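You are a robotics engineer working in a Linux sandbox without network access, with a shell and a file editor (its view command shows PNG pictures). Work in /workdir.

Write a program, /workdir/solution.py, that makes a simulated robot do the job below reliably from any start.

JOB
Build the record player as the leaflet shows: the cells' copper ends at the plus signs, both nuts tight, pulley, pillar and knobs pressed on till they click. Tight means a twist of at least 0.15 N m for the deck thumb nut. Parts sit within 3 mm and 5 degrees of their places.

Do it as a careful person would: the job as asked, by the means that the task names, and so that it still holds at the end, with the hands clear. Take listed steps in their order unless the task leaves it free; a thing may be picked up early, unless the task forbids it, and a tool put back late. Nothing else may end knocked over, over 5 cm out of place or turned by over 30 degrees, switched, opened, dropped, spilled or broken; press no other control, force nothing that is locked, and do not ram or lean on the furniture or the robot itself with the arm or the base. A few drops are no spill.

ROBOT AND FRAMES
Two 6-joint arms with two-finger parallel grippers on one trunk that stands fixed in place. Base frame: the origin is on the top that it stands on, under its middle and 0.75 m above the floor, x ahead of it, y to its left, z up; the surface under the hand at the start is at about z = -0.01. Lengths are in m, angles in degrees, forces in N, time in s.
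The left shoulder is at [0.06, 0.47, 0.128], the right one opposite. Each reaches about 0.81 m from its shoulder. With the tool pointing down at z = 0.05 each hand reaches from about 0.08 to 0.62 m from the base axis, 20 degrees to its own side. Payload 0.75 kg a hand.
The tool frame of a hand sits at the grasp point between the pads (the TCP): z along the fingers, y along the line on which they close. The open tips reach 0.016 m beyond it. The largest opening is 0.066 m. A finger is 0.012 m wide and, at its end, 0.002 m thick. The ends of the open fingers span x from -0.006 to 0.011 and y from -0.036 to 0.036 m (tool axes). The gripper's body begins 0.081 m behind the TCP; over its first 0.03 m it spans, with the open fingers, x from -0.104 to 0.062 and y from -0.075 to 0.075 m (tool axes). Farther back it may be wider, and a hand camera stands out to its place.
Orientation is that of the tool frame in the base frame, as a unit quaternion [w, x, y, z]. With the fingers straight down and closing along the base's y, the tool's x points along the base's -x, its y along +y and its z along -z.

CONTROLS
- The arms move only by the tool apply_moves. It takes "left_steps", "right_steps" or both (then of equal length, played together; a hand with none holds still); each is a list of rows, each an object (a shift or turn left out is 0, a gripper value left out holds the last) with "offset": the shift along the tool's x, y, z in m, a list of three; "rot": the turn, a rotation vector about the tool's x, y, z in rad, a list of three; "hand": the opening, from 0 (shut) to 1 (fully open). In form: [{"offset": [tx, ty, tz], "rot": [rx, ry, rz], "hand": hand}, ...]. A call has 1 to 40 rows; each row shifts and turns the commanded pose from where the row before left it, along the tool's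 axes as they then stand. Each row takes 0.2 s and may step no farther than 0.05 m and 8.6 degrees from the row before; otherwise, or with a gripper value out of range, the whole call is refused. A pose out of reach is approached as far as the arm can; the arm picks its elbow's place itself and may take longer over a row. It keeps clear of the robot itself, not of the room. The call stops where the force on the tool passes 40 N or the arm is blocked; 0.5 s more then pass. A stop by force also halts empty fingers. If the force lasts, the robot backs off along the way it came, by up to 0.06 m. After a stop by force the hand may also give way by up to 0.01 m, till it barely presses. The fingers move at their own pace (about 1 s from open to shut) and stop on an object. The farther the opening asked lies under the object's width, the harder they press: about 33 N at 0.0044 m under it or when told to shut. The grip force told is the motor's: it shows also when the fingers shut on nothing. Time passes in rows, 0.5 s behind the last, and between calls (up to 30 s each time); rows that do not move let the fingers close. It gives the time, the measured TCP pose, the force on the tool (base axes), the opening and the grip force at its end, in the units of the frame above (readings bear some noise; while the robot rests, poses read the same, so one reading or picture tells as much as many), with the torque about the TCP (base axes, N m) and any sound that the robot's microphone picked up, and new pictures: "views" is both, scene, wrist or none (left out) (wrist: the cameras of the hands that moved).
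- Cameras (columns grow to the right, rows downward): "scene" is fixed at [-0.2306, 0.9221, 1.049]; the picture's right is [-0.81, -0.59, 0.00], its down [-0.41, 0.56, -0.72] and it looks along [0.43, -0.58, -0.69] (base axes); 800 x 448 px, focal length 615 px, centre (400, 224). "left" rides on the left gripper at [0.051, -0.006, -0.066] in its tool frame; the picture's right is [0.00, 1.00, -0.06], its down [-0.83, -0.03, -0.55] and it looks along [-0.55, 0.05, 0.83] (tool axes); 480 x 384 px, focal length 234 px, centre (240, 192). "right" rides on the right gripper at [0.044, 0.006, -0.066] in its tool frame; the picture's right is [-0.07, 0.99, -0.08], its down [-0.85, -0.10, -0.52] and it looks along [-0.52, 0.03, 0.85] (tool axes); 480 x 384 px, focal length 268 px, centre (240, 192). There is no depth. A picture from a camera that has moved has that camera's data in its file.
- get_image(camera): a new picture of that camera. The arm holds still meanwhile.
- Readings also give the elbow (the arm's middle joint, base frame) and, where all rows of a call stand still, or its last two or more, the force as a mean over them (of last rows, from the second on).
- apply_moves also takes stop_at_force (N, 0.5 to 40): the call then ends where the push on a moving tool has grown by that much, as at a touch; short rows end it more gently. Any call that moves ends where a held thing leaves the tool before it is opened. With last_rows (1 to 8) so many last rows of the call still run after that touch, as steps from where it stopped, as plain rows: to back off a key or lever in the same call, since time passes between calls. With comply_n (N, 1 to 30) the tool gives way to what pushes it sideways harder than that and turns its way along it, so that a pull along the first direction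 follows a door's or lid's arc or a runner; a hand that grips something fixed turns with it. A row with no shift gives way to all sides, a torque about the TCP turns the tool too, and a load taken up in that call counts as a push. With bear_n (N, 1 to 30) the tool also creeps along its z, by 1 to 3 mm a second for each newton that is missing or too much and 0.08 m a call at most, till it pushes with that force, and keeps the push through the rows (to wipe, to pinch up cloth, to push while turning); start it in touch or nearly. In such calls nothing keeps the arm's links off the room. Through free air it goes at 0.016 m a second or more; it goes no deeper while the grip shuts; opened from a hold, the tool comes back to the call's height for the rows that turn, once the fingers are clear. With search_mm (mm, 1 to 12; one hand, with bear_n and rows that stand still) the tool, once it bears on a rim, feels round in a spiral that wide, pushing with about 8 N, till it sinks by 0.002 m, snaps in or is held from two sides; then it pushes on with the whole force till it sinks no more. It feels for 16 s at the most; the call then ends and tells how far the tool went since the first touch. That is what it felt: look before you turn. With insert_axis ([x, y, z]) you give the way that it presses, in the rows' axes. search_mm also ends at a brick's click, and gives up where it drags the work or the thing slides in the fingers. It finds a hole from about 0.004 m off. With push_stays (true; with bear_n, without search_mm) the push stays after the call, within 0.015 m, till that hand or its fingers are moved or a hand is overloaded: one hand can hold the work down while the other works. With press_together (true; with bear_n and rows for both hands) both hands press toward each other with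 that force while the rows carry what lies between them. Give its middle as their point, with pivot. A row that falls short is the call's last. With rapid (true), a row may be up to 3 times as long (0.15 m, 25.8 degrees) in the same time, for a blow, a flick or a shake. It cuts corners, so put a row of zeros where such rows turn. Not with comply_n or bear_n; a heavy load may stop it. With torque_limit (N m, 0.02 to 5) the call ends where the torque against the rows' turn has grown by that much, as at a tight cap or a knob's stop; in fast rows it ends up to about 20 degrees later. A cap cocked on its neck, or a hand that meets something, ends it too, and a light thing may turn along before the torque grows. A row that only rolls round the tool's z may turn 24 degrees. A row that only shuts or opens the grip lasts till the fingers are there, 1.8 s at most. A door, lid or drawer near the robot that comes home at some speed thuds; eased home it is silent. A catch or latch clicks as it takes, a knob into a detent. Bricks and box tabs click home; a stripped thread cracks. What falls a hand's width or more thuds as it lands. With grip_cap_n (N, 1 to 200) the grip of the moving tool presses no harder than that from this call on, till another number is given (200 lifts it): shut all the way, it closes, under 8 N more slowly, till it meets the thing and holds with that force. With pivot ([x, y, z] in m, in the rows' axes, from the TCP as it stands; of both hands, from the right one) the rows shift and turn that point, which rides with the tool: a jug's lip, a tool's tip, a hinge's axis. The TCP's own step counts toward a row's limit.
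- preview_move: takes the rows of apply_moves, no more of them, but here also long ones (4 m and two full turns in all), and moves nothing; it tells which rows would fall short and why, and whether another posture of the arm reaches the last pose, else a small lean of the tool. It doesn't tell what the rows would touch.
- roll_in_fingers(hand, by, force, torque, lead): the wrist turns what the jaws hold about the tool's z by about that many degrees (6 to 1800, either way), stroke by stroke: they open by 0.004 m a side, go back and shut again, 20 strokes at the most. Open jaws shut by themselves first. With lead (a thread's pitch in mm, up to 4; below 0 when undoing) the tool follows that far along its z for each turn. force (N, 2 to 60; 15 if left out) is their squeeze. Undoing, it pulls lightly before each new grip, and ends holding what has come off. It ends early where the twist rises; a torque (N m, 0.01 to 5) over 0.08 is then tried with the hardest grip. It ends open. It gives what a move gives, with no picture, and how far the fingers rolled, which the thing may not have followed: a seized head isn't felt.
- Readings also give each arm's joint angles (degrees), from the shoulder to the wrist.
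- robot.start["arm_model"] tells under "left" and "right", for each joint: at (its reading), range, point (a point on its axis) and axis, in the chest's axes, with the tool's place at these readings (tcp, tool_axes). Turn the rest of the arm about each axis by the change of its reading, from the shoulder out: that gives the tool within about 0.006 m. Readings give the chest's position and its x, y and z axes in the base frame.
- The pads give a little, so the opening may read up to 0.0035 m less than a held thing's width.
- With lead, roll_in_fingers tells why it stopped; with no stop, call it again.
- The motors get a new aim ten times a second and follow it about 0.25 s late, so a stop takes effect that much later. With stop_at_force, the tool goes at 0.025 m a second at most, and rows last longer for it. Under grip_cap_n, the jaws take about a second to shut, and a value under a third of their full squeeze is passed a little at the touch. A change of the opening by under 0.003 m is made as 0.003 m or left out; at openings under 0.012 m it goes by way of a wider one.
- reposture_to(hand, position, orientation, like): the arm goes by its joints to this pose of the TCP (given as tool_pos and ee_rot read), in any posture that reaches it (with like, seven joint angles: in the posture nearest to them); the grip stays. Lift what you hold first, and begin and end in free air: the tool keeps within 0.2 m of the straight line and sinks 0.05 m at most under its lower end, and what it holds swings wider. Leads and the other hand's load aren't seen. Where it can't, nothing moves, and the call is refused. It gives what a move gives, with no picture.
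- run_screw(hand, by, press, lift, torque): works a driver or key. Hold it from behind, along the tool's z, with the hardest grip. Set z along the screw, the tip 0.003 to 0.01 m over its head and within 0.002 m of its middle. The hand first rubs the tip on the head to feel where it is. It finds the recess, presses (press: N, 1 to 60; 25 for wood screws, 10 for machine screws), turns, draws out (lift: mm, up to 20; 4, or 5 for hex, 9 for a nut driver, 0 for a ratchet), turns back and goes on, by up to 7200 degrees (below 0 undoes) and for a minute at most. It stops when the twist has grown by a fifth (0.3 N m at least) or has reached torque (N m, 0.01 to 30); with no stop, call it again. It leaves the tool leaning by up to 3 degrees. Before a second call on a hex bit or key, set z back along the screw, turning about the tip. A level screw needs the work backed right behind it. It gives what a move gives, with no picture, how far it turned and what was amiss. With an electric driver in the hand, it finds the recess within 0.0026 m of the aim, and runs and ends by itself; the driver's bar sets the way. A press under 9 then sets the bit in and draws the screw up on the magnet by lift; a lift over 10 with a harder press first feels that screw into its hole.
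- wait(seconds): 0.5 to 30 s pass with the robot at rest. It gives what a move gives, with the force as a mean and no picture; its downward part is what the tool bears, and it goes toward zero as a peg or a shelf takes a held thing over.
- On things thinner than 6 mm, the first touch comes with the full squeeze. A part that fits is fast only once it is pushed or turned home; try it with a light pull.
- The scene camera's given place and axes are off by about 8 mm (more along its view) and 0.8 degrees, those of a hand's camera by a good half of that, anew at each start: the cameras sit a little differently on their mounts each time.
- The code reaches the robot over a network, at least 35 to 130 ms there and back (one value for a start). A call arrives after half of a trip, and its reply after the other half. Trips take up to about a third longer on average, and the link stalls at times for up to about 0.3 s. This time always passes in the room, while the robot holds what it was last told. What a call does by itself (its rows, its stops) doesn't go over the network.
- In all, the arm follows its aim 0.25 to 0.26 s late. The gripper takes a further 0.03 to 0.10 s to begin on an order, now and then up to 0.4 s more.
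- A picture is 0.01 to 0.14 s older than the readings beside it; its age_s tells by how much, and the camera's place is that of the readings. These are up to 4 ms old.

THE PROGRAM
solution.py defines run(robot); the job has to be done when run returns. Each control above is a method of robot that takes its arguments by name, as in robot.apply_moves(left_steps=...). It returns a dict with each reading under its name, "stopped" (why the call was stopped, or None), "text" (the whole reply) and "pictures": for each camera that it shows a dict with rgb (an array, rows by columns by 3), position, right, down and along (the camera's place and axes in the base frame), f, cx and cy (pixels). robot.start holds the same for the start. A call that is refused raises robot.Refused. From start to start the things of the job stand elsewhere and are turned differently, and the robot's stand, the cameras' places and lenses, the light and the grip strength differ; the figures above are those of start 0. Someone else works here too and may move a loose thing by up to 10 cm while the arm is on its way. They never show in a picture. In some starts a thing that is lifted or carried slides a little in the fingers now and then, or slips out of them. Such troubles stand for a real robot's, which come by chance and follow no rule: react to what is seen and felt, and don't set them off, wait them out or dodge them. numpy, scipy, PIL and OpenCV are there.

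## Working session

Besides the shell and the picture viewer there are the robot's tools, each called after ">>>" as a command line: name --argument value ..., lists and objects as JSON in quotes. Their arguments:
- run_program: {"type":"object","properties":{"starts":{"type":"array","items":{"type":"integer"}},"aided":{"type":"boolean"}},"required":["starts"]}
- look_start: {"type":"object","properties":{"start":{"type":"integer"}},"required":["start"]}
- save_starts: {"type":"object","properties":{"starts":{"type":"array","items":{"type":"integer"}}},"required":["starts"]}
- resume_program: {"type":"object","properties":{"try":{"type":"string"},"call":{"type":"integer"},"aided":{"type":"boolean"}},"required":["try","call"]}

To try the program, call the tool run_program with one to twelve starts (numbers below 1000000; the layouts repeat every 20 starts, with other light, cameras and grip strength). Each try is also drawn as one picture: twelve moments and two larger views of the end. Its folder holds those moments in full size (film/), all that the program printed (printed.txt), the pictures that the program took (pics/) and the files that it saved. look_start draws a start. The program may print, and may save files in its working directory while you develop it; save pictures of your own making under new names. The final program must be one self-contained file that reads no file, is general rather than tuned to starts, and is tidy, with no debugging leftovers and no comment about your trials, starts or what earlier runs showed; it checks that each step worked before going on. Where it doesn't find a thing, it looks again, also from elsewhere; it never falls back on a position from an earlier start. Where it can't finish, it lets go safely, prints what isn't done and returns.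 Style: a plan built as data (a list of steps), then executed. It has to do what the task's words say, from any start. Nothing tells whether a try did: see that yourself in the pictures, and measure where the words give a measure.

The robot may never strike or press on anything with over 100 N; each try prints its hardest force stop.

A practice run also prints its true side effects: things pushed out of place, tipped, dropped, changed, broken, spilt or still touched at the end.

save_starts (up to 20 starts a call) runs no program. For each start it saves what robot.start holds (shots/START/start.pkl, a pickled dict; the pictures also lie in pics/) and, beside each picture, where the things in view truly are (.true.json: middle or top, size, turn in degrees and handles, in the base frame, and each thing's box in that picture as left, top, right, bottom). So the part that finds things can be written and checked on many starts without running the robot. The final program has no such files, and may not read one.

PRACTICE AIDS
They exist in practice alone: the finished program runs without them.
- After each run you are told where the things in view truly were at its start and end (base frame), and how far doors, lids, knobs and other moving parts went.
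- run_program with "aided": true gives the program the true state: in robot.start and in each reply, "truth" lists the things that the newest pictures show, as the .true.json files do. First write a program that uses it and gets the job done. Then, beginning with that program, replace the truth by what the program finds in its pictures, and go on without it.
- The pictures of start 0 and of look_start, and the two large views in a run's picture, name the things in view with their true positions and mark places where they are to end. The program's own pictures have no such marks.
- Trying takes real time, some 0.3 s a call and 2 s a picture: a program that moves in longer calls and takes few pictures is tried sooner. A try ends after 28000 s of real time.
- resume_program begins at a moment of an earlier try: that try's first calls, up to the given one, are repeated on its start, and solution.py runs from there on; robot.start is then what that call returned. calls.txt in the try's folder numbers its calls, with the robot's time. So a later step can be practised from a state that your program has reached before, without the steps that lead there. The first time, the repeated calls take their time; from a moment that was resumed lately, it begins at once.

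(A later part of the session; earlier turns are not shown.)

```bash
cd /workdir && cat src/00_head.py src/20_kit.py src/40_arm.py
```

```text
"""Build the record player kit with two soft arms and their hand cameras."""
import copy
import itertools
from contextlib import suppress
from dataclasses import dataclass
from functools import lru_cache

import cv2
import numpy as np
from scipy import ndimage
from scipy.linalg import block_diag
from scipy.spatial.transform import Rotation

MM = 0.001
DEG = np.pi / 180
EX, EY, EZ = np.eye(3)
HANDS = ("left", "right")


# ---------------------------------------------------------------------------
# Poses (4 x 4 matrices) and twists (shift, then rotation vector)
# ---------------------------------------------------------------------------

def dot(a, b):
    return np.einsum("...i,...i->...", a, b)


def norm(v):
    return np.sqrt(dot(v, v))


def unit(v):
    v = np.asarray(v, float)
    return v / np.maximum(norm(v), 1e-12)[..., None]


def angle(a, b):
    return np.arccos(np.clip(dot(unit(a), unit(b)), -1, 1))


def wrap(a):
    return (a + np.pi) % (2 * np.pi) - np.pi


def heading(v):
    return np.arctan2(v[1], v[0])


def turn(rotvec):
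    return cv2.Rodrigues(np.array(rotvec, float))[0]


def rotvec(rotation):
    return Rotation.from_matrix(rotation).as_rotvec()


def swing(a, b):
    """The smallest rotation that takes direction a to direction b."""
    axis = np.cross(a, b)
    if norm(axis) < 1e-9:
        axis = np.cross(a, EX if abs(unit(a)[0]) < 0.9 else EY)
    return turn(unit(axis) * angle(a, b))


def pose(place=(0, 0, 0), rotation=None):
    out = np.eye(4)
    out[:3, 3] = place
    if rotation is not None:
        out[:3, :3] = rotation
    return out


def inverse(frame):
    return pose(-frame[:3, 3] @ frame[:3, :3], frame[:3, :3].T)


def apply(frame, points):
    return np.asarray(points) @ frame[:3, :3].T + frame[:3, 3]


def shifted(frame, shift):
    return pose(frame[:3, 3] + shift, frame[:3, :3])


def turned(frame, rotation, about):
    return pose(about + rotation @ (frame[:3, 3] - about), rotation @ frame[:3, :3])


def from_twist(twist):
    return pose(twist[:3], turn(twist[3:6]))


def to_twist(frame):
    return np.r_[frame[:3, 3], rotvec(frame[:3, :3])]
# ---------------------------------------------------------------------------
# The kit at its nominal size (mm); the deck's axes are the case's when it is on
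# ---------------------------------------------------------------------------

# Colours against the board's grey: log red/green, log blue/green and log brightness; means, then spreads.
PAINTS = {
    "grey": ((0.0, 0.0, 0.0), (0.05, 0.05, 0.25)),
    "cream": ((0.06, -0.15, 0.55), (0.05, 0.06, 0.2)),
    "wood": ((0.43, -0.42, -0.1), (0.08, 0.12, 0.3)),
    "pine": ((0.29, -0.47, -0.3), (0.08, 0.1, 0.4)),
    "black": ((0.05, -0.06, -1.0), (0.06, 0.09, 0.4)),
    "dark": ((0.03, -0.03, -0.75), (0.05, 0.06, 0.3)),
    "steel": ((0.05, -0.06, 0.2), (0.06, 0.08, 0.45)),
    "brass": ((0.27, -0.85, -0.3), (0.08, 0.22, 0.35)),
    "copper": ((0.58, -0.62, -0.5), (0.12, 0.2, 0.35)),
    "brown": ((0.28, -0.18, -0.65), (0.09, 0.1, 0.35)),
    "red": ((0.82, -0.07, -0.35), (0.24, 0.13, 0.35)),
    "teal": ((-0.53, -0.02, -0.25), (0.14, 0.08, 0.35)),
    "blue": ((-0.11, 0.28, -1.0), (0.1, 0.14, 0.45)),
}

FLOOR, RIM, DECK_TOP, DECK_THICKNESS = 10, 45, 50.4, 4
BOARD_HALF, BOARD_THICKNESS = (430, 180), 12
STUDS = ((122, -82), (-122, 82))
HOLDERS = ((-60, 36), (-60, -36))
KNOB_SHAFTS = ((36, -80), (76, -80))
MOTOR_AXIS, SPEAKER_AXIS = (61.5, 65.8), (70, -20)
PILLAR_AXIS, IDLER_AXIS, PLATTER_AXIS = (108, 55), (37.5, 65.8), (-35, 5)
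ARM_REST, TUBE_HEIGHT = (108, -12.2), 9


def build_board(shape):
    shape.spacing = 15
    return shape.block((*np.negative(BOARD_HALF), -BOARD_THICKNESS), (*BOARD_HALF, 0), "grey")


def build_case(shape):
    shape.spacing = 5
    shape.tray((0, 0), (140, 100), 8, 3.6, FLOOR, RIM, "wood").solid((0, 0, FLOOR / 2), (132, 92, FLOOR / 2))
    shape.spacing = 3
    for x, y in HOLDERS:
        shape.tray((x, y), (29.6, 16.9), 3.4, FLOOR, FLOOR, 20.3, "black")
        for sign, paint in ((42, "red"), (-42, "black")):
            shape.polygon([(x + sign + 9 * i, y + 9 * j, FLOOR) for i, j in SQUARE])
            for i, j in SQUARE:
                shape.patch((x + sign + 5.5 * i, y + 5.5 * j, FLOOR), (2, 2), paint, 0.6)
    for x, y in STUDS:
        shape.block((x - 10, y - 10, FLOOR), (x + 10, y + 10, RIM), "pine")
        shape.lathe([(3, RIM, "steel"), (3, 63, "steel"), (0, 63, None)], (x, y, 0), rounding=1)
    for axis, outer, inner, top in ((MOTOR_AXIS, 18.3, 15.5, 18), (SPEAKER_AXIS, 17.6, 14.2, 16)):
        shape.lathe([(outer + 5, FLOOR, None), (outer, FLOOR, "black"), (outer, top, "black"), (inner, top, "black"),
                     (inner, FLOOR, None), (0, FLOOR, None)], (*axis, 0), filled=False)
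    return shape


def build_deck(shape):
    shape.spacing = 6
    shape.block((-140, -100, -DECK_THICKNESS), (140, 100, 0), "cream")
    shape.spacing = 2
    for axis, radius in ((STUDS[0], 3.3), (STUDS[1], 3.3), (MOTOR_AXIS, 6.4), (PILLAR_AXIS, 4.9)):
        shape.circle((*axis, 0), radius)
    for hole in np.array(list(itertools.product(range(-4, 5), repeat=2))):
        if hole @ hole < 18:
            shape.circle((*(SPEAKER_AXIS + 5.21 * hole), 0), 1.2, least=4, widths=(5.2, 5.2), crease=0.4)
    shape.lathe([(15, 0, None), (11.8, 0, "steel"), (11.8, 14.4, "steel"), (10.3, 15.9, "steel"), (0, 15.9, None)],
                (*PLATTER_AXIS, 0)).circle((*PLATTER_AXIS, 15.9), 10.3)
    for axis, collar, top in ((IDLER_AXIS, 4.8, 14.4), (KNOB_SHAFTS[0], 2.9, 11.8), (KNOB_SHAFTS[1], 2.9, 11.8)):
        shape.lathe([(9, 0, None), (5.9, 0, "steel"), (5.9, collar, "steel"), (2.9, collar, "steel"),
                     (2.9, top, "steel"), (0, top, None)], (*axis, 0), rounding=0.5)
    x, y = ARM_REST
    shape.block((x - 7.5, y - 3.55, 0), (x + 7.5, y + 3.55, 20.8), "black")
    for side in (1, -1):
        shape.block((x + 4.5 * side, y - 3.55, 20.8), (x + 7.5 * side, y + 3.55, 29), "black")
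    return shape


def build_tone_arm(shape):
    shape.lathe([(0, 0, "steel"), (9, 0, "steel"), (9, 18, "steel"), (0, 18, None)], rounding=0.5)
    shape.lathe([(3, -91, "steel"), (3, -8.5, None)], (0, 0, TUBE_HEIGHT), EY)
    shape.lathe([(4, 8.5, "steel"), (4, 16, "steel"), (2.9, 16, "steel"), (2.9, 34.4, "steel"), (0, 34.4, None)],
                (0, 0, TUBE_HEIGHT), EY, rounding=0.4)
    return shape.block((-7.5, -113.6, 1), (7.5, -91, 13.3), "red", rounding=0.6)


def turned_from(*profile, rounding=0.6):
    return lambda shape: shape.lathe(profile, rounding=rounding)


def ring(radius, height, bore, paint):
    return turned_from((0, 0, None), (bore, 0, paint), (radius, 0, paint), (radius, height, paint),
                       (bore, height, None), (0, height, None))


@dataclass(frozen=True)
class Hold:
    """A portion of a part that the fingers can take across its axis."""
    middle: tuple
    width: float
    bite: float                 # how far the fingertips reach beyond the middle
    axis: tuple = (0, 0, 1)
    one_way: bool = False       # the fingers close along the portion's x only
    spare: bool = False         # good only for taking the part out of a tight spot


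def around_or_by_ends(low, high, width, bite):
    middle = (0, 0, (low + high) / 2)
    return (Hold(middle, width, bite), Hold(middle, high - low, 4, (1, 0, 0), one_way=True, spare=True),
            Hold(middle, width, bite - 4, spare=True))


@dataclass(frozen=True)
class Kind:
    name: str
    build: object
    holds: tuple = ()
    paint: str = None           # the colour that gives it away
    mark: tuple = None          # the middle and the radius of that colour
    tilts: tuple = (0,)         # the ways it may lie: turns about its y axis, in degrees
    rests: tuple = (0,)         # the tilts at which it may be set down
    nods: tuple = ()            # more ways it may lie: turns about its x axis
    is_round: bool = True       # the same all round its z axis
    two_way: bool = False       # the same upside down
    rim: tuple = None           # the radius and the height of a circle that shows from above
    kilos: float = 0.0


BOARD = Kind("board", build_board)
CASE = Kind("case", build_case)
DECK = Kind("deck", build_deck, (Hold((*PLATTER_AXIS, 8), 23.4, 5.3, one_way=True),), rests=(), is_round=False,
            kilos=0.2)
SPEAKER = Kind(
    "speaker",
    turned_from((0, 0, "steel"), (14, 0, "steel"), (14, 17, "steel"), (26, 17, "steel"), (26, 27, "steel"),
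                (23, 27, "dark"), (23, 28, "dark"), (0, 28, None), rounding=1.0),
    (Hold((0, 0, 22), 52, 8),), "dark", (0, 0, 24, 20), (0, 25, 57, 180), (0, 57), rim=(25, 27), kilos=0.06)
MOTOR = Kind(
    "motor",
    turned_from((0, 0, "steel"), (14.8, 0, "steel"), (14.8, 11.2, "blue"), (14.8, 21, "steel"), (14.8, 30, "steel"),
                (5, 30, "steel"), (5, 44, "steel"), (2, 44, "steel"), (2, 53, "steel"), (0, 53, None), rounding=1.0),
    (Hold((0, 0, 21), 30, 7), Hold((0, 0, 21), 30, 3, spare=True)), "blue", (0, 0, 16, 24), (0, 25, 90), (0, 90),
    rim=(15, 30), kilos=0.06)
CELL = Kind(
    "cell",
    turned_from((0, -25, "teal"), (12.8, -25, "teal"), (12.8, 9.2, "copper"), (12.8, 24, "copper"), (0, 24, None),
                rounding=1.2),
    around_or_by_ends(-25, 25, 26, 6), "teal", (0, 0, -8, 14), (70, 90, 110, 0, 180), (90,), kilos=0.06)
NUT = Kind("nut", ring(12.1, 12, 2.8, "brass"), around_or_by_ends(0, 12, 25, 3.5), "brass", (0, 0, 7, 12),
           (0, 28, 55, 90), (0, 25), two_way=True, rim=(12, 11))
PULLEY = Kind("pulley", ring(6.9, 12, 1.9, "brass"), around_or_by_ends(0, 12, 14, 3.5), "brass", (0, 0, 7, 7),
              (0, 40, 90), (0, 20, 90), two_way=True)
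WEIGHT = Kind("counterweight", ring(8.85, 13.8, 3.05, "brass"), around_or_by_ends(0, 13.8, 18, 3.0), "brass",
              (0, 0, 7, 9), (0, 67, 90), (0, 90), two_way=True)
KNOB = Kind(
    "knob",
    turned_from((0, 0, None), (3, 0, "brown"), (10.8, 0, "brown"), (10.8, 16, "brown"), (0, 16, None), rounding=1.6),
    (*around_or_by_ends(0, 16, 22, 5.5), Hold((0, 0, 8), 22, -3, spare=True)), "brown", (0, 0, 9, 11),
    (0, 28, 55, 90, 180), (0, 90), rim=(10.5, 15))
IDLER = Kind(
    "idler",
    turned_from((0, 0, "red"), (15.9, 0, "red"), (15.9, 9, "red"), (11.2, 9, "steel"), (11.2, 9.8, "steel"),
                (2.7, 9.8, None), (0, 9.8, None), rounding=0.5),
    (Hold((0, 0, 5), 32, 2.5),), "red", (0, 0, 7, 20), (0, 25, 90, 180), (0, 90))
PILLAR = Kind(
    "pillar",
    turned_from((0, 0, "steel"), (4.3, 0, "steel"), (4.3, 10, "dark"), (10.9, 10, "dark"), (10.9, 26, "dark"),
                (2.8, 26, "steel"), (2.8, 40, "steel"), (0, 40, None)),
    (Hold((0, 0, 18), 22, 5.3), Hold((0, 0, 18), 22, 2.2, spare=True)), "dark", (0, 0, 18, 11), (0, 75, 90, 105), (90,))
PLATTER = Kind(
    "platter",
    turned_from((0, 0, "steel"), (77.9, 0, "steel"), (77.9, 8.5, "steel"), (73.8, 8.5, "dark"), (73.8, 10, "dark"),
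                (18.6, 10, "steel"), (18.6, 22, "steel"), (2.5, 22, "steel"), (2.5, 25, "steel"), (0, 25, None),
                rounding=1.2),
    (Hold((0, 0, 16), 38, 3.4),), "dark", (0, 0, 10, 75), (0, 8), rim=(76, 9), kilos=0.25)
TONE_ARM = Kind("tone arm", build_tone_arm,
                (Hold((0, 0, 9), 18, 6, one_way=True), Hold((0, -35, TUBE_HEIGHT), 6, 4, (0, 1, 0), spare=True)),
                "red", (0, -102, 8, 10), (0, 90, -90), (0, 25, -25, 90), (-8, -4, 4, 8), is_round=False)
STAND = Kind("pillar's stand", lambda shape: shape.block((-12, -12, 0), (12, 12, 12), "cream").circle((0, 0, 12), 5.5),
             (), "cream", (0, 0, 9, 13), is_round=False)
KINDS = (SPEAKER, MOTOR, CELL, NUT, PULLEY, WEIGHT, KNOB, IDLER, PILLAR, PLATTER, TONE_ARM, STAND)
# ---------------------------------------------------------------------------
# The arms: kinematics, sag and friction, and moves
# ---------------------------------------------------------------------------

UPPER_ARM, UPPER_BEND, FOREARM, WRIST_TO_TCP = 0.30586, 0.19596, 0.3, 0.19977
LONGEST_REACH = 0.593       # with a straighter elbow the readings stray from the truth
JOINT_LOW = np.radians([-170, -100, 30, -120, 12, -171])
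JOINT_HIGH = np.radians([170, 67, 156, 120, 123, 171])
STIFFNESS = np.array([70.0, 360, 340, 70, 70, 10])          # N m / rad
FRICTION = np.radians([0.24, 0.2, 0.3, 0.06, 0.07, 0.3])    # the lag of each unloaded joint
FRICTION_PER_LOAD = np.radians([0, 0.06, 0.06, 0, 0, 0])
WIGGLE = 0.65 * DEG         # a roll that makes the motors take up steps too small to be followed alone
ROW_GRAIN = np.repeat((0.1 * MM, 0.01 * DEG), 3)        # to which the robot rounds a row's shift and turn
TOUCH, FIRM, HARD = 7.0, 30.0, 37.0     # pushes as read (N), of which the joints' friction takes about 3
FULL_OPENING = 0.066
FINGERTIP = 15.9 * MM       # along the tool's z
PAD_MIDDLE, PAD_HALF = 3.7 * MM, 5.1 * MM       # along the tool's x
BETWEEN_PADS = np.array([PAD_MIDDLE, 0, FINGERTIP - 3 * MM])
DOWN = np.diag([-1.0, 1, -1])


def about(axis, angles):
    """Rotations about a coordinate axis, for an array of angles."""
    i, j = (axis + 1) % 3, (axis + 2) % 3
    out = np.zeros(np.shape(angles) + (3, 3))
    out[..., axis, axis] = 1
    out[..., i, i] = out[..., j, j] = np.cos(angles)
    out[..., j, i] = np.sin(angles)
    out[..., i, j] = -out[..., j, i]
    return out


def leaning(yaw, lean=0.0):
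    """Tool axes with the fingers down, the camera looking along yaw and the tips swung that way by lean."""
    return about(2, yaw) @ about(1, -np.asarray(lean)) @ DOWN


class Chain:
    """The nominal kinematics of one arm; joints and poses may come in batches."""

    def __init__(self, shoulder):
        self.shoulder = np.array(shoulder, float)

    def links(self, joints):
        """A point on each joint's axis, the axes, and the tool's pose."""
        q = np.moveaxis(joints, -1, 0)
        waist = about(2, q[0])
        elbow = self.shoulder + UPPER_ARM * (waist @ about(1, q[1] + UPPER_BEND))[..., 2]
        forearm = waist @ about(1, q[1] + q[2]) @ about(2, q[3])
        wrist = elbow + FOREARM * forearm[..., 2]
        tool = np.zeros(q.shape[1:] + (4, 4)) + np.eye(4)
        tool[..., :3, :3] = forearm @ about(1, q[4]) @ about(2, q[5])
        tool[..., :3, 3] = wrist + WRIST_TO_TCP * tool[..., :3, 2]
        shoulder = self.shoulder + 0 * elbow
        axes = waist[..., 2], waist[..., 1], waist[..., 1], forearm[..., 2], forearm[..., 1], tool[..., :3, 2]
        return np.stack([shoulder, shoulder, elbow, wrist, wrist, wrist], -2), np.stack(axes, -2), tool

    def tool(self, joints):
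        return self.links(joints)[2]

    def jacobian(self, joints):
        points, axes, tool = self.links(joints)
        return np.c_[np.cross(axes, tool[:3, 3] - points), axes].T

    def gravity(self, joints, load=0.0):
        """The torque of the arm's own weight and of a load (kg) on each joint."""
        points, axes, tool = self.links(joints)
        shoulder, _, elbow, wrist = points[:4]
        torque = np.zeros(6)
< truncated 44 characters >.8, shoulder + 0.68 * (elbow - shoulder), 2),
                                          (0.74, elbow + 0.63 * (wrist - elbow), 3),
                                          (0.8, wrist + tool[:3, :3] @ (-0.012, 0, 0.085), 5), (load, tool[:3, 3], 5)):
            torque[:carried_by] += dot(np.cross(centre - points, -9.81 * kilos * EZ), axes)[:carried_by]
        return torque

    def joints(self, tool):
        """Joint angles for a tool pose; out of reach, the elbow comes out straighter than its limit."""
        x, y, z = np.moveaxis(tool[..., :3, 3] - WRIST_TO_TCP * tool[..., :3, 2] - self.shoulder, -1, 0)
        cosine = (x * x + y * y + z * z - UPPER_ARM ** 2 - FOREARM ** 2) / (2 * UPPER_ARM * FOREARM)
        bend = np.arccos(np.clip(cosine, -1, 1))
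        lift = np.arctan2(np.hypot(x, y), z) - np.arctan2(FOREARM * np.sin(bend), UPPER_ARM + FOREARM * np.cos(bend))
        waist = np.arctan2(y, x)
        rest = np.swapaxes(about(2, waist) @ about(1, lift + bend), -1, -2) @ tool[..., :3, :3]
        return np.stack([waist, lift - UPPER_BEND, bend + UPPER_BEND,
                         np.arctan2(rest[..., 1, 2], rest[..., 0, 2]), np.arccos(np.clip(rest[..., 2, 2], -1, 1)),
                         np.arctan2(rest[..., 2, 1], -rest[..., 2, 0])], -1)


class Trouble(Exception):
    """A step did not go as planned; it may be tried again."""


class Resisted(Trouble):
    """A move was stopped by force or torque."""


class Arm:
    """One arm. Joint angles are the motors' readings; poses are true ones, as far as the arm is calibrated."""

    def __init__(self, robot, name):
        self.robot, self.name = robot, name
        model = robot.start["arm_model"][name]
        self.chain = Chain(np.add(model["point"][1], (0, 0, robot.start["chest position"][2])))
        self.side = np.sign(self.chain.shoulder[1])
        self.zero_error = np.zeros(6)       # true joint angles minus their readings
        self.stand_error = self.wrist_error = np.eye(4)
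        self.lag = np.zeros((2, 6))         # what the friction model misses, going down and going up
        self.held = self.hold = self.grip = None    # the part in the fingers, by what, and its pose in the tool frame
        self.clicks, self.pops = 0, []      # how often something clicked home, and where something popped loose
        self.setbacks = []                  # joint angles at which the present step went wrong
        self.refusals = 0                   # how often the robot has kept the hand off its own body
        self.read(robot.start)
        self.guess_aim()
        shot = robot.start["pictures"][name]
        axes = Rotation.from_matrix(np.transpose([shot["right"], shot["down"], shot["along"]])).as_matrix()
        self.mount = inverse(self.tool) @ pose(shot["position"], axes)      # the camera in the tool frame

    def call(self, control, **arguments):
        """Use one of the robot's controls, and note what it heard and met."""
        try:
            reply = getattr(self.robot, control)(**arguments)
        except self.robot.Refused as refusal:
            raise Trouble(f"{control} was refused: {refusal}") from None
        heard = " ".join(line for line in reply["text"].splitlines() if line.startswith("heard"))
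        self.clicks += "snap" in heard or "click" in heard
        self.pops += [self.tool[:3, 3]] * ("pop" in heard)
        self.refusals += "robot's body" in reply["text"]
        return reply

    def keep_link(self):
        """Ask something that moves nothing, so that the link does not lie idle through a long computation."""
        self.call("preview_move", **{self.name + "_steps": [{}]})

    def read(self, reply):
        """Take in a reply; the finely given tool place sharpens the rounded joint angles."""
        value = {key[len(self.name) + 1:]: item for key, item in reply.items() if key.startswith(self.name + "_")}
        self.posture = value["joint angles"]
        rough = np.radians(np.delete(self.posture, 2)) * np.where((1, 0, 0, 1, 0, 1), -self.side, 1)
        tool = self.chain.tool(rough)
        rows = np.vstack([self.chain.jacobian(rough)[:3] / (0.08 * MM), np.eye(6) / (0.03 * DEG)])
        miss = np.r_[(value["tool_pos"] - tool[:3, 3]) / (0.08 * MM), np.zeros(6)]
        self.joints = rough + np.linalg.lstsq(rows, miss, rcond=None)[0]
        self.force = np.array(value.get("mean force", value["ft_force"]), float)
        self.torque = np.array(value["ft_torque"], float)
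        self.opening, self.squeeze = value["grip_width"], value["grip_force"]

    @property
    def tool(self):
        return self.tool_at(self.joints)

    @property
    def twist(self):
        """The torque with which the wrist turns clockwise."""
        return -self.torque @ self.tool[:3, 2]

    def tool_at(self, joints):
        return self.stand_error @ self.chain.tool(joints + self.zero_error) @ self.wrist_error

    def joints_for(self, tool):
        return self.chain.joints(inverse(self.stand_error) @ tool @ inverse(self.wrist_error)) - self.zero_error

    def reaches(self, tool):
        joints = self.joints_for(tool)
        return ((joints > JOINT_LOW) & (joints < JOINT_HIGH)).all(-1)

    def sag(self, joints):
        return self.chain.gravity(joints, self.held.kind.kilos if self.held else 0.0) / STIFFNESS

    def friction(self, joints):
        return FRICTION + FRICTION_PER_LOAD * abs(self.chain.gravity(joints))

    def lead(self, joints, way):
        """How far the aim must lie from these joint angles for each joint to arrive going that way."""
        return way * self.friction(joints) + abs(way) * np.where(way > 0, self.lag[1], self.lag[0]) - self.sag(joints)

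    def row_to(self, tool):
        """The row that takes the commanded pose to this one; what rounding leaves over goes into the next row."""
        step = np.rint(to_twist(inverse(self.command) @ tool) / ROW_GRAIN) * ROW_GRAIN
        self.command = self.command @ from_twist(step)
        return {"offset": step[:3].tolist(), "rot": step[3:].tolist()}

    def send(self, aims, opening=None, rest=0, **options):
        """Lead the motors' aim through these joint angles, one row each unless a step is too long for that."""
        rows, widest = [], (24 if options.get("rapid") else 8) * DEG
        for aim in aims:
            step = to_twist(inverse(self.command) @ self.chain.tool(aim))
            count = int(max(norm(step[:3]) / 0.045, norm(step[3:]) / widest, abs(aim - self.aim).max() / 0.5)) + 1
            rows += [self.row_to(tool) for tool in self.chain.tool(np.linspace(self.aim, aim, count + 1)[1:])]
            self.aim = np.array(aim)
        rows += [{} for _ in range(max(rest, not rows))]
        if opening is not None:
            rows[len(aims) // 3]["hand"] = float(np.clip(opening / FULL_OPENING, 0, 1))
        for first in range(0, len(rows), 40):
            reply = self.call("apply_moves", **{self.name + "_steps": rows[first:first + 40]}, **options)
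            self.read(reply)
            if reply["stopped"] or "out of reach" in reply["text"]:
                self.guess_aim()
                reason = reply["stopped"] or f"out of the {self.name} arm's reach"
                raise (Resisted if "force" in reason or "torque" in reason else Trouble)(reason)

    def guess_aim(self):
        """At the start and after a stop, the motors aim to hold the arm about where it is."""
        self.aim, self.sure_of_aim = self.joints - self.sag(self.joints), False
        self.command = self.chain.tool(self.aim)

    def confirm_aim(self):
        """Rows are relative, so an aim that is in doubt is set anew; the hand must be in free air."""
        if not self.sure_of_aim:
            quaternion = np.roll(Rotation.from_matrix(self.command[:3, :3]).as_quat(), 1)
            self.read(self.call("reposture_to", hand=self.name, position=self.command[:3, 3].tolist(),
                                orientation=quaternion.tolist(), like=list(self.posture)))
            self.sure_of_aim = True

    def aims_along(self, path):
        """Aims that lie ahead of these joint angles by the sag and the friction; and each joint's last run."""
        aims, before, run = [], self.joints, np.zeros(6)
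        slack = 0.7 * self.friction(before)
        idle = np.clip(self.aim - before + self.sag(before), -slack, slack)
        for joints in path:
            step = (joints - before) * (abs(joints - before) > 0.025 * DEG)
            run, before = np.where(step * run < 0, 0, run) + step, before + step
            aims.append(joints + self.lead(joints, np.sign(run)) + idle * (run == 0))
        return np.array(aims), run

    def follow(self, path, **options):
        """Move through free air along joint angles, and learn from where the arm comes to rest."""
        aims, run = self.aims_along(path)
        self.send(aims, **options)
        miss = np.clip(path[-1] - self.joints, -0.5 * DEG, 0.5 * DEG)
        self.lag[(run > 0).astype(int), range(6)] += 0.4 * miss * (abs(run) > 0.3 * DEG) * self.sure_of_aim
        self.lag = np.clip(self.lag, -0.6 * DEG, 0.6 * DEG)

    def nudge(self, aims, push=0.0):
        """Three small steps of the aim, with a downward push on top."""
        bend = -push * self.chain.jacobian(self.joints + self.zero_error)[2] / STIFFNESS
        self.send(aims + bend + np.outer((WIGGLE, -WIGGLE, 0), np.eye(6)[5]))

    def relax(self):
        """Take the pull off the joints."""
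        self.send([self.joints - self.sag(self.joints) + self.lag.mean(0)])

    def creep(self, tool, push=0.0):
        """Make for a pose close by, which something may bar."""
        goal = np.clip(self.joints_for(tool), JOINT_LOW, JOINT_HIGH)
        self.nudge(self.aims_along(self.joints + np.outer((0.4, 0.8, 1.0), goal - self.joints))[0], push)

    def settle(self, tool, tolerance):
        """Creep through free air till the tool is at the pose, or stands on something."""
        beyond = np.zeros(3)
        for _ in range(6):
            self.creep(shifted(tool, beyond))
            miss = (tool - self.tool)[:3, 3]
            if norm(miss / tolerance) < 1 or self.force[2] > 2 * TOUCH:
                break
            beyond += 0.5 * miss

    def lower(self, goal, limit=TOUCH):
        """Creep down to the goal's height, yielding to the sides, unless the push reaches the limit or it clicks.

        Returns the distance that is left.
        """
        push, left, heard, stalled = 0.0, (self.tool - goal)[2, 3], self.clicks, False
        while left > 0 and self.clicks == heard:
            if stalled:
                more = np.clip(min(0.8 * (limit - self.force[2]), self.force[2]), 2.5, 7)
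                self.nudge(self.aim, more)
                push += more
            else:
                push = max(push - 3, 0)
                self.creep(pose(self.tool[:3, 3] - 2.5 * MM * EZ, goal[:3, :3]), push)
            before, left = left, (self.tool - goal)[2, 3]
            stalled = before - left < 0.8 * MM
            if stalled and (self.force[2] > limit or push >= 1.5 * limit):
                break
        return left

    def glide(self, goal, way, push=0.0):
        """Go that way along the line to the goal, uncorrected so that no joint turns back, unless the tool is held up.

        Returns the distance that is left.
        """
        left = (goal - self.tool)[:3, 3] @ way
        marks = np.linspace(left, 0, 1 + max(round(left / (2.5 * MM)), 0))
        for start, end in zip(marks, marks[1:]):
            path = self.joints_for(np.array([shifted(goal, -mark * way) for mark in np.linspace(start, end, 4)]))
            self.nudge([joints + self.lead(joints, np.sign(path[-1] - path[0])) for joints in path[1:]], push)
            left = (goal - self.tool)[:3, 3] @ way
            if left - end > 4 * MM:
                break
        return left

    def go(self, stations, pace=1.0, **options):
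        """Move through joint angles at an even pace, easing in and out."""
        corners = [self.joints] + list(stations)
        fine = np.vstack([np.linspace(a, b, 12) for a, b in zip(corners, corners[1:])])
        tools = self.chain.tool(fine)
        turns = Rotation.from_matrix(np.swapaxes(tools[:-1, :3, :3], 1, 2) @ tools[1:, :3, :3]).magnitude()
        shifts = np.diff(tools[:, :3, 3], axis=0) * (1, 1, 2)
        length = np.r_[0, np.cumsum(np.maximum(norm(shifts) / 0.04, turns / (7 * DEG)) + 1e-9)] / pace
        speed = np.r_[0.4, np.ones(int(length[-1])), 0.6, 0.25, 0.08] if length[-1] > 0.1 else np.array([0.7, 0.3])
        marks = np.cumsum(speed) / speed.sum() * length[-1]
        self.follow(np.transpose([np.interp(marks, length, column) for column in fine.T]), **options)

    def slide(self, tool, **options):
        """Move in a straight line to a tool pose."""
        step = to_twist(inverse(self.tool) @ tool)
        shares = np.linspace(0, 1, 2 + int(norm(step[:3]) / 0.01))[1:]
        stations = [self.joints_for(self.tool @ from_twist(share * step)) for share in shares]
        self.go(np.clip(stations, JOINT_LOW, JOINT_HIGH), **options)

    def fingers(self, opening):
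        self.send([], opening=opening, rest=2)

    def shut_on(self, width):
        """Shut the fingers; tells whether they hold something of this width."""
        self.send([], opening=0.0, rest=2)
        if self.opening > width:
            self.send([], rest=3)
        return -4.5 * MM < self.opening - width < 2 * MM

    def picture(self):
        return HandView(self, self.call("get_image", camera=self.name)["pictures"][self.name])


class HandView(View):
    """A hand camera's picture, with the arm's readings at that moment."""

    def __init__(self, arm, shot):
        super().__init__(shot["rgb"], shot["f"], (shot["cx"], shot["cy"]), arm.mount)
        self.arm, self.joints, self.opening = arm, arm.joints, arm.opening
        self.place()

    def place(self):
        """Apply the arm's present calibration, and mask the fingers."""
        self.pose = self.arm.mount
        self.free = np.ones_like(self.free)
        for side, beam in itertools.product((1, -1), FINGER_BEAMS):
            corners = np.array([(x, side * (self.opening / 2 / MM + y), z)
                                for z, *edges, thick in beam for x in edges for y in (0, thick)]) * MM
            cv2.fillConvexPoly(self.free, cv2.convexHull(np.rint(self.project(corners)).astype(np.int32)), 0)
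        self.free = cv2.erode(self.free, np.ones((5, 5)), borderValue=0)
        self.tool = self.arm.tool_at(self.joints)
        self.pose = self.tool @ self.arm.mount


# Cross-sections of a finger's beams and bridge: z, from x, to x, thickness (mm, tool axes).
FINGER_BEAMS = (((15.9, -1.5, 8.8, 0.9), (-5.3, -4.9, 4.7, 8), (-35, -9.6, 0, 16.5), (-62, -15, -5, 19)),
                ((15.9, -1.5, 8.8, 0.9), (-5.3, 4.7, 14.1, 7.5), (-38, 13.5, 22.5, 17.5)),
                ((-38, 13.5, 22.5, 17.5), (-47, 20, 31, 20), (-60, 20, 31, 20)),
                ((-55, -14, 30, 20), (-70, -14, 24, 20)))
```

```bash
cd /workdir && cat src/58_scene.py src/70_handle.py
```

```text
# ---------------------------------------------------------------------------
# The scene: what is known of the workplace
# ---------------------------------------------------------------------------

CROSS = np.c_[SQUARE, np.zeros(4)]
LEAST_SCORE = 0.27
OUTLINES = {CASE: (137, 97, RIM), DECK: (140, 100, 0), BOARD: (*BOARD_HALF, 0)}     # half sizes and height


def find_plate(kind, views, heights, scales):
    """The case, deck or board by its outline, and its scale; where its height is in doubt it may also lie tilted."""
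    *half, top = OUTLINES[kind]
    tilt, widest = (0.15, (30, 20, 14, 10, 6)) if len(heights) > 1 else (0.01, (10, 6))
    outlines = [outline for height in heights for outline in rectangles(views, height, half, scales, 2)]
    found = []
    for (outline, scale), yaw in itertools.product(outlines, (0, np.pi)):
        where = outline @ pose(-top * scale * MM * EZ, turn(yaw * EZ))
        near = nearest_views(views, apply(where, kind.build(Shape(scale)).skin[:, :3]), 12)
        for reaches in (widest, (5, 3), (3, 2)):
            fit = fit_shape(kind.build(Shape(scale)), near, where, trusting(where, 0.01, (tilt, tilt, 0.05)), reaches,
                            slack=0.5 * MM)
            where, scale = fit.pose, scale * (1 + np.clip(fit.stretch, -0.03, 0.03) * (len(scales) > 1))
        found.append((fit.support, where, scale))
    support, where, scale = max(found, key=lambda option: option[0])
    if support < 0.33:
        raise Trouble(f"the {kind.name} was not found")
    return Thing(kind, kind.build(Shape(scale)), where), scale


def find_leaflet(points, case):
    """The leaflet's easel as a box behind the plane that holds most of the points above the case's height."""
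    points = points[(points[:, 2] > case.pose[2, 3] + 0.07) & (norm(points - case.middle) < 0.5)]
    if len(points) < 50:
        raise Trouble("the leaflet was not found")
    a, b, c = points[np.random.default_rng(0).integers(len(points), size=(3, 400))]
    normals = unit(np.cross(b - a, c - a))
    on_plane = (abs(points @ normals.T - dot(normals, a)) < 4 * MM) & (norm(normals) > 0.5)
    points = points[on_plane[:, on_plane.sum(0).argmax()]]
    normal = np.linalg.svd(points - points.mean(0), full_matrices=False)[2][2]
    normal *= np.sign(normal @ (case.middle - points[0]))
    across = unit(np.cross(EZ, normal))
    where = pose(points.mean(0), np.transpose([across, np.cross(normal, across), normal]))
    low, high = np.percentile(apply(inverse(where), points)[:, 0] / MM, (1, 99)) + (-40, 40)
    return Thing(None, Shape().solid(((low + high) / 2, 50, -100), ((high - low) / 2, 300, 100)), where)


def robot_body(arms):
    shape = Shape().solid((0, 0, 50), (52, 52, 60), is_round=True).solid((-15, 0, 400), (40, 40, 400), is_round=True)
    for x, y, _ in (arm.chain.shoulder / MM for arm in arms):
        shape.solid((x - 45, y, -10), (155, 109, 10)).solid((x - 125, y, 0), (60, 55, 60))
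        shape.solid((x, y, 0), (105, 105, 11), is_round=True).solid((x, y, 120), (68, 68, 120), is_round=True)
    return Thing(None, shape, np.eye(4))


class Scene:
    """Built from a survey of the workplace, which also calibrates the arms."""

    def __init__(self, arms, views):
        calibration = Calibration(arms, views)
        calibration.on_features()
        self.case, scale = find_plate(CASE, views, (0.05,), (0.92, 0.96, 1.0, 1.04))
        foot = self.case.pose[2, 3]
        self.deck = find_plate(DECK, views, (foot + 12 * MM,), (scale,))[0]
        self.board = find_plate(BOARD, views, (foot,), (scale,))[0]
        plates = self.case, self.deck, self.board
        for reach in (5, 3, 2, 2):
            scale *= 1 + calibration.on_things(plates, reach)
            for plate in plates:
                plate.shape = plate.kind.build(Shape(scale))
        self.unit = scale * MM
        self.shapes = {kind: kind.build(Shape(scale, max(2.0, kind.mark[3] / 20))) for kind in KINDS}
        self.table = self.board.pose[2, 3] - BOARD_THICKNESS * self.unit
        self.fixtures = [self.board, find_leaflet(calibration.points(), self.case), robot_body(arms)]
        self.parts, self.built = [self.case, self.deck], [self.case]
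        points = (GRID + self.ground(GRID)[..., None] * EZ)[::3, ::3].reshape(-1, 3)
        self.palette = Palette(views, points[abs(points[:, 2] - self.board.pose[2, 3]) < MM], points)
        self.outlooks = {view.arm: view.seen_from(view.tool) for view in views}
        self.clutter = abs(level_edges(views, self.ground(GRID)))

    @property
    def plate(self):
        """What shows best where the player stands."""
        return self.deck if self.deck in self.built else self.case

    def move(self, thing, where):
        """Give a thing a new pose; all that is built goes with its plate."""
        change = where @ np.linalg.inv(thing.pose)
        for part in self.built if thing is self.plate else [thing]:
            part.pose = change @ part.pose

    def ground(self, points):
        """The height of what lies under these points."""
        height = np.full(np.shape(points)[:-1], self.table)
        floors = (self.board, BOARD_HALF, 0), (self.case, (132, 92), FLOOR), (self.deck, (140, 100), 0)
        for thing, half, top in floors:
            inside = (abs(apply(inverse(thing.pose), points)[..., :2]) < np.multiply(half, self.unit)).all(-1)
            height = np.where(inside, np.maximum(height, thing.pose[2, 3] + top * self.unit), height)
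        return height

    def note_clutter(self, views, cells):
        """Renew the map of edges on the ground, in those of the grid's cells that most of the views show."""
        ground = self.ground(GRID)
        shown = sum(view.shows(GRID + ground[..., None] * EZ) for view in views) >= 3
        self.clutter = np.where(cells & shown, abs(level_edges(views, ground)), self.clutter)

    def floors(self, place, others):
        """The heights at which a part may rest at this place: on the ground, or on one of the large things."""
        floors = self.ground(place + CROSS * 8 * MM)
        below = place - np.outer(np.arange(0, 50, 2), MM * EZ)
        raised = any(other.kind in (CASE, DECK, PLATTER) and other.distance(below).min() < 0 for other in others)
        return np.r_[floors, floors.max() + raised * np.array([5, 10, 15]) * self.unit]

    def all_but(self, part):
        return [other for other in self.parts if other is not part]

    def around(self, point, *apart_from):
        """The things that may hide something at this point."""
        return [part for part in self.parts if part not in apart_from and part.distance(point[None])[0] < 0.05]

    def candidates(self, kind, views, allowed, count):
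        """Scored poses at which the views may show a part of this kind."""
        found = []
        views[0].arm.keep_link()
        for place in likely_places(kind, self.unit / MM, views, self.palette, self.ground(GRID), allowed, count):
            others = self.around(place)
            clear = [view for view in views if not any(other.hides([place], view.pose[:3, 3])[0] for other in others)]
            near = nearest_views(clear, place + CROSS * kind.mark[3] * MM, 5)
            if near:
                floors = self.floors(place, others)
                found.append(recognise(kind, self.shapes[kind], near, self.palette, place, floors, others))
        return found

    def discover(self, wanted, views, near=(0, 0, 0), within=np.inf):
        """Add to the parts those of the wanted kinds that the views show; returns them."""
        points = GRID + (self.ground(GRID)[..., None] + 10 * MM) * EZ
        allowed = norm((GRID - near)[..., :2]) < within
        for thing in self.fixtures + self.parts:
            allowed &= thing.kind is PLATTER or thing.distance(points) > 0
        options = [(score, Thing(kind, self.shapes[kind], where)) for kind in dict.fromkeys(wanted) for score, where in
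                   self.candidates(kind, views, allowed, 3 + 2 * sum(other.paint == kind.paint for other in wanted))]
        wanted, found = list(wanted), []
        for score, thing in sorted(options, key=lambda option: -option[0]):
            skin = apply(thing.pose, thing.shape.skin[:, :3])
            apart = all(np.mean(part.distance(skin) < -1.5 * MM) < 0.08 and part.distance(thing.middle[None])[0] > 0
                        for part in self.parts if {part.kind, thing.kind} != {PILLAR, STAND})
            if score > LEAST_SCORE and thing.kind in wanted and apart:
                wanted.remove(thing.kind)
                found.append(thing)
                self.parts.append(thing)
        return found

    def measure(self, part, views, expected=()):
        """Refine the pose of a part from close views; tells whether it is still there."""
        others = self.around(part.middle, part)
        if part.kind in OUTLINES:
            spin = np.radians([0.02, 0.02, 2] if part in self.built else 1.5)
            starts = [part.pose, *expected] + [shifted(part.pose, shift) for shift in 10 * MM * CROSS]
            fit = max((fit_shape(part.shape, views, where, trusting(where, 3 * MM, spin), (12, 8, 5, 3, 2), others,
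                                 0.5 * MM) for where in starts), key=lambda fit: fit.support)
            score, where = 0.65 * fit.support, fit.pose
        else:
            mark = apply(part.pose, np.multiply(part.kind.mark[:3], self.unit))
            score, where = recognise(part.kind, part.shape, views, self.palette, mark, self.floors(mark, others),
                                     others, [part.pose, *expected])
            if part.kind is KNOB:
                where = bore_at_foot(part.shape, views, where)
        if score > LEAST_SCORE:
            self.move(part, where)
        return score > LEAST_SCORE

    def sight(self, thing, views):
        """Correct the pose of something built, as one hand sees it from close by; tells whether it shows."""
        arm, (height, tilt) = views[0].arm, (1.5, 0.02) if thing is self.plate else (0.2, 0.2)
        others = [other for other in self.around(arm.tool[:3, 3] - 0.03 * EZ) + self.built
                  if other not in (thing, arm.held)]
        if arm.held:
            others.append(Thing(None, arm.held.shape, views[0].tool @ arm.grip))
        trust = trusting(thing.pose, np.multiply((1.5, 1.5, height), MM), np.radians([tilt, tilt, 0.3]))
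        fit = fit_shape(thing.shape, views, thing.pose, trust, (7, 5, 3, 2), set(others), 0.3 * MM * (len(views) > 1))
        if fit.support > 0.25:
            self.move(thing, fit.pose)
        return fit.support > 0.25

    def find_again(self, part, views, near=(0, 0, 0), within=np.inf):
        """Give a part that has moved its new pose; tells whether the views show it."""
        known = self.parts
        self.parts = [other for other in known if other is not part]
        try:
            if part.kind in OUTLINES:
                tops = (RIM,) if part is self.case else (DECK_TOP,) if part in self.built else (12, 32, 55)
                heights = self.case.pose[2, 3] + np.multiply(tops, self.unit)
                found = find_plate(part.kind, views, heights, (self.unit / MM,))[:1]
            else:
                found = self.discover([part.kind], views, near, within)
        except Trouble:
            found = []
        self.parts = known
        if found:
            self.move(part, found[0].pose)
        return bool(found)

    def clearance(self, tools, spheres, things):
        """The least gap between spheres that ride with each tool pose and the fixtures or these things."""
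        centres = spheres[:, :3] @ np.swapaxes(tools[:, :3, :3], 1, 2) + tools[:, None, :3, 3]
        gap = centres[..., 2] - self.table
        for thing in self.fixtures + things:
            gap = np.minimum(gap, thing.distance(centres))
        return gap - spheres[:, 3]
# ---------------------------------------------------------------------------
# Looking for parts, taking them up and setting them down
# ---------------------------------------------------------------------------

# Hand poses about an arm's own shoulder: bearing toward the middle, radius, height, roll and lean.
PARKED = (-5, 0.23, 0.24, 0, 0)
SURVEY = ((40, 0.36, 0.22, 0, 10), (62, 0.47, 0.19, -50, 10), (68, 0.44, 0.19, 10, -10), (80, 0.35, 0.21, 25, -10),
          (85, 0.26, 0.19, -80, -5), (72, 0.22, 0.21, -5, -15), (52, 0.31, 0.19, 110, -5), (35, 0.21, 0.21, 0, -12),
          (22, 0.30, 0.19, -110, -5), (5, 0.23, 0.20, 30, -5), (0, 0.36, 0.21, -15, -5), (5, 0.48, 0.19, 75, -5),
          (12, 0.48, 0.19, -10, -5), (26, 0.40, 0.20, 0, -10), (42, 0.44, 0.20, -110, -10),
          (55, 0.42, 0.20, 115, -10), (50, 0.52, 0.16, 5, 5), (52, 0.36, 0.16, -25, 25))
SLIP_SCALE = np.repeat((4.5 * MM, 9 * DEG), 3)
SLIP_DOUBT = (0.15, 0.15, 0.05, 0.25, 0.25, 0.25)   # the most support that a slip must gain to be believed


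def posture(arm, bearing, radius, height, roll, lean):
    yaw = -arm.side * bearing * DEG
    place = np.r_[arm.chain.shoulder[:2] + radius * np.array([np.cos(yaw), np.sin(yaw)]), height]
    return arm.chain.joints(pose(place, leaning(yaw - arm.side * roll * DEG, lean * DEG)))


class Handler:
    """Both arms and the scene; one arm works at a time."""

    def __init__(self, robot):
        self.arms = [Arm(robot, name) for name in HANDS]
        self.scene = None
        self.survey_rises = itertools.cycle((0.0, 0.02, 0.01))
        for arm in self.arms:
            arm.confirm_aim()

    def survey(self):
        """Pictures of the whole workplace from well above it, each time from other heights."""
        views, rise = [], next(self.survey_rises)
        for arm in self.arms:
            self.park(arm)
        for arm in self.arms:
            for station in SURVEY:
                arm.go([posture(arm, *np.add(station, (0, 0, rise, 0, 0)))], opening=FULL_OPENING, rest=1)
                views.append(arm.picture())
            self.park(arm)
        return views

    def park(self, arm):
        goal = posture(arm, *PARKED)
        if abs(goal - arm.joints).max() > 3 * DEG:
            arm.go(way_to(self.scene, arm, goal) if self.scene else [goal])

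    def travel(self, arm, tool, **options):
        for other in self.arms:
            if other is not arm:
                self.park(other)
                other.sure_of_aim = False
        arm.go(way_to(self.scene, arm, nearest_reach(arm, tool)), rest=1, **options)
        arm.confirm_aim()

    def look_at(self, points, standoff, count):
        """Pictures of the points from several sides, by the arm that is better placed."""
        options = [(viewpoints(self.scene, arm, points, standoff, count), arm) for arm in self.arms if not arm.held]
        chosen, arm = min(options, key=lambda option: sum(cost - 50 for cost, _ in option[0])
                          + 4 * norm(option[1].tool[:3, 3] - points.mean(0)))
        views = []
        for _, tool in chosen:
            self.travel(arm, tool, opening=FULL_OPENING)
            views.append(arm.picture())
        if not views:
            raise Trouble("no hand camera gets near enough")
        return views

    def look_round(self, place):
        """Pictures of the ground round a place; they also show anew what clutters it."""
        views = self.look_at(np.r_[place[:2], self.scene.ground(place)] + 0.06 * CROSS, 0.17, 4)
        self.scene.note_clutter(views, norm((GRID - place)[..., :2]) < 0.12)
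        return views

    def inspect(self, part, expected=lambda: ()):
        """Measure how a part lies; if it is not there any more, look for it."""
        scene, size = self.scene, norm(np.ptp(part.shape.edges[:, :3], axis=0))
        for _ in range(3):
            sides = 4 if part.kind is KNOB and part.pose[2, 2] < 0.9 else 2
            views = self.look_at(part.corners, min(0.055 + 0.4 * size, 0.15), sides)
            if part.kind not in OUTLINES and scene.plate.distance(part.middle[None])[0] < 0.035:
                scene.sight(scene.plate, views)
            if scene.measure(part, views, expected()):
                return
            last = part.middle
            self.seek(part)
            if part.kind in OUTLINES and norm(part.middle - last) < 3 * MM:
                return
        raise Trouble(f"the {part.kind.name} cannot be made out")

    def seek(self, part):
        """Find a part again: first round its last place, then everywhere."""
        scene, views = self.scene, self.look_round(part.middle)
        if not scene.find_again(part, views, part.middle, 0.16) and not scene.find_again(part, views + self.survey()):
            raise Trouble(f"the {part.kind.name} is lost")

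    def next_leg(self, part, seat_costs):
        """Plan the part's route; a place to set it down is looked at first, and the plan made anew."""
        looked = []
        while True:
            *leg, rest = route(self.scene, self.arms, part, seat_costs)
            if rest is None or any(norm(apply(rest, part.shape.middle) - place) < 0.06 for place in looked):
                return *leg, rest
            looked.append(apply(rest, part.shape.middle))
            self.look_round(looked[-1])

    def follow_up(self, arm, part, height_doubt=0.5):
        """Correct the place of a part under the open hand, as that hand sees it."""
        def fit_from(start):
            trust = trusting(start, np.multiply((1.2, 1.2, height_doubt), MM), np.radians([0.3, 0.3, 2]))
            return fit_shape(part.shape, views, start, trust, (7, 5, 3, 2), self.scene.around(part.middle, part))

        views = [arm.picture()]
        fits = [fit_from(part.pose)] + [fit_from(shifted(part.pose, shift)) for shift in 3 * MM * CROSS]
        fit = max(fits, key=lambda fit: fit.support + 0.15 * (fit is fits[0]))
        if fit.support < (0.2 if part.kind is TONE_ARM else 0.35):
            raise Trouble(f"the {part.kind.name} is not where it was")
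        part.pose = fit.pose

    def hover(self, arm, part, hold, grip):
        self.travel(arm, shifted(part.pose @ grip, HOVER * EZ), opening=hold.width * self.scene.unit + PLAY)
        self.follow_up(arm, part)

    def pick(self, arm, part, hold, grip):
        self.hover(arm, part, hold, grip)
        arm.slide(shifted(part.pose @ grip, 10 * MM * EZ), pace=0.4)
        arm.creep(shifted(part.pose @ grip, 4 * MM * EZ))
        arm.settle(part.pose @ grip, np.multiply((1.8, 1.8, 1.2), MM))
        if not arm.shut_on(hold.width * self.scene.unit):
            raise Trouble(f"the fingers missed the {part.kind.name}")
        arm.held, arm.hold, arm.grip = part, hold, inverse(arm.tool) @ part.pose
        arm.grip[1, 3] -= apply(arm.grip, np.multiply(hold.middle, self.scene.unit))[1]
        self.scene.clutter[part.distance(GRID + part.middle * EZ) < 18 * MM] = 0

    def has_lost(self, arm):
        return arm.opening < arm.hold.width * self.scene.unit - 4.5 * MM

    def check_grip(self, arm, view):
        """Measure how the part sits in the fingers; the less likely a slip, the better it must match the view."""
        def fit_from(side, drop, pitch, yaw):
            start = from_twist(np.r_[side * MM, 0, drop * MM, 0, pitch * DEG, yaw * DEG]) @ before
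            trust = trusting(start, np.multiply((0.08, 0.2, 1.5) if drop else (1, 0.2, 0.2), MM),
                             np.radians([0.5, 4 if abs(pitch) > 10 else 1, 1 if yaw else 0.5]))
            fit = fit_shape(arm.held.shape, views, start, trust, (5, 4, 3, 2))
            slip = to_twist(fit.pose @ inverse(before))
            return fit.support - np.minimum((slip / SLIP_SCALE) ** 2, SLIP_DOUBT).sum(), fit.pose

        if self.has_lost(arm):
            raise Trouble(f"the {arm.held.kind.name} has slipped out")
        pads = pose(BETWEEN_PADS, swing(EZ, -view.tool[2, :3] * (1, 0, 1)))     # its z points the way things fall
        views, before = [view.seen_from(view.tool @ pads)], inverse(pads) @ arm.grip
        spins = (0,) if arm.held.kind.is_round else (-7, -4.5, -3, -1.5, 0, 1.5, 3, 4.5, 7)
        slips = ([(side, 0, 0, 0) for side in (-5, -2.5, 2.5, 5)]
                 + [(0, drop, pitch, 0) for drop in (2, 3.5, 5, 7) for pitch in spins]
                 + [(0, 0, pitch, yaw) for pitch in spins for yaw in spins]
                 + [(0, 0, pitch, 0) for pitch in (-33, -22, -11, 11, 22, 33)])
        after = max(itertools.starmap(fit_from, slips), key=lambda option: option[0])[1]
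        arm.grip = pads @ after
        if angle(before[:3, 2], after[:3, 2]) > 9 * DEG:
            raise Trouble(f"the {arm.held.kind.name} has turned in the fingers")

    def best_turn(self, arm, poses, leave, easy_lean=25 * DEG):
        """Of these poses for the held part, and all their turns if it is round, the one that suits the arm best."""
        part = arm.held
        poses = np.array([where @ pose(rotation=spin) for where in poses
                          for spin in about(2, SPINS if part.kind.is_round else SPINS[:1])])
        costs = tool_costs(self.scene, arm, poses @ inverse(arm.grip), arm.opening + PLAY, self.scene.all_but(part),
                           leave, easy_lean)
        return poses[cheapest(costs, f"the hand cannot bring the {part.kind.name} there")]

    def let_go(self, arm, leave=0.02 * EZ):
        """Take the strain off the part, open the fingers and draw back."""
        arm.held.pose = arm.tool @ arm.grip
        arm.held = None
        arm.creep(arm.tool)
        arm.fingers(arm.hold.width * self.scene.unit + PLAY)
        arm.slide(shifted(arm.tool, leave), pace=0.4)

    def put_down(self, arm, where):
        where = self.best_turn(arm, [where], 0.012 * EZ)
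        self.travel(arm, shifted(where @ inverse(arm.grip), HOVER * EZ))
        self.check_grip(arm, arm.picture())
        arm.slide(shifted(where @ inverse(arm.grip), 4 * MM * EZ), pace=0.4)
        arm.lower(shifted(where @ inverse(arm.grip), -5 * MM * EZ))
        self.let_go(arm)

    def free_hands(self):
        """After trouble: put back what a hand still carries, and let go of anything else."""
        for arm in self.arms:
            if arm.held and self.has_lost(arm):
                part, where, arm.held = arm.held, arm.tool @ arm.grip, None
                part.pose = resting(part.shape, where[:3, :3], np.r_[where[:2, 3], self.scene.ground(where[:3, 3])])
            if arm.held:
                self.put_down(arm, arm.held.pose)
            elif arm.squeeze > 3:
                arm.fingers(arm.opening + PLAY)
```

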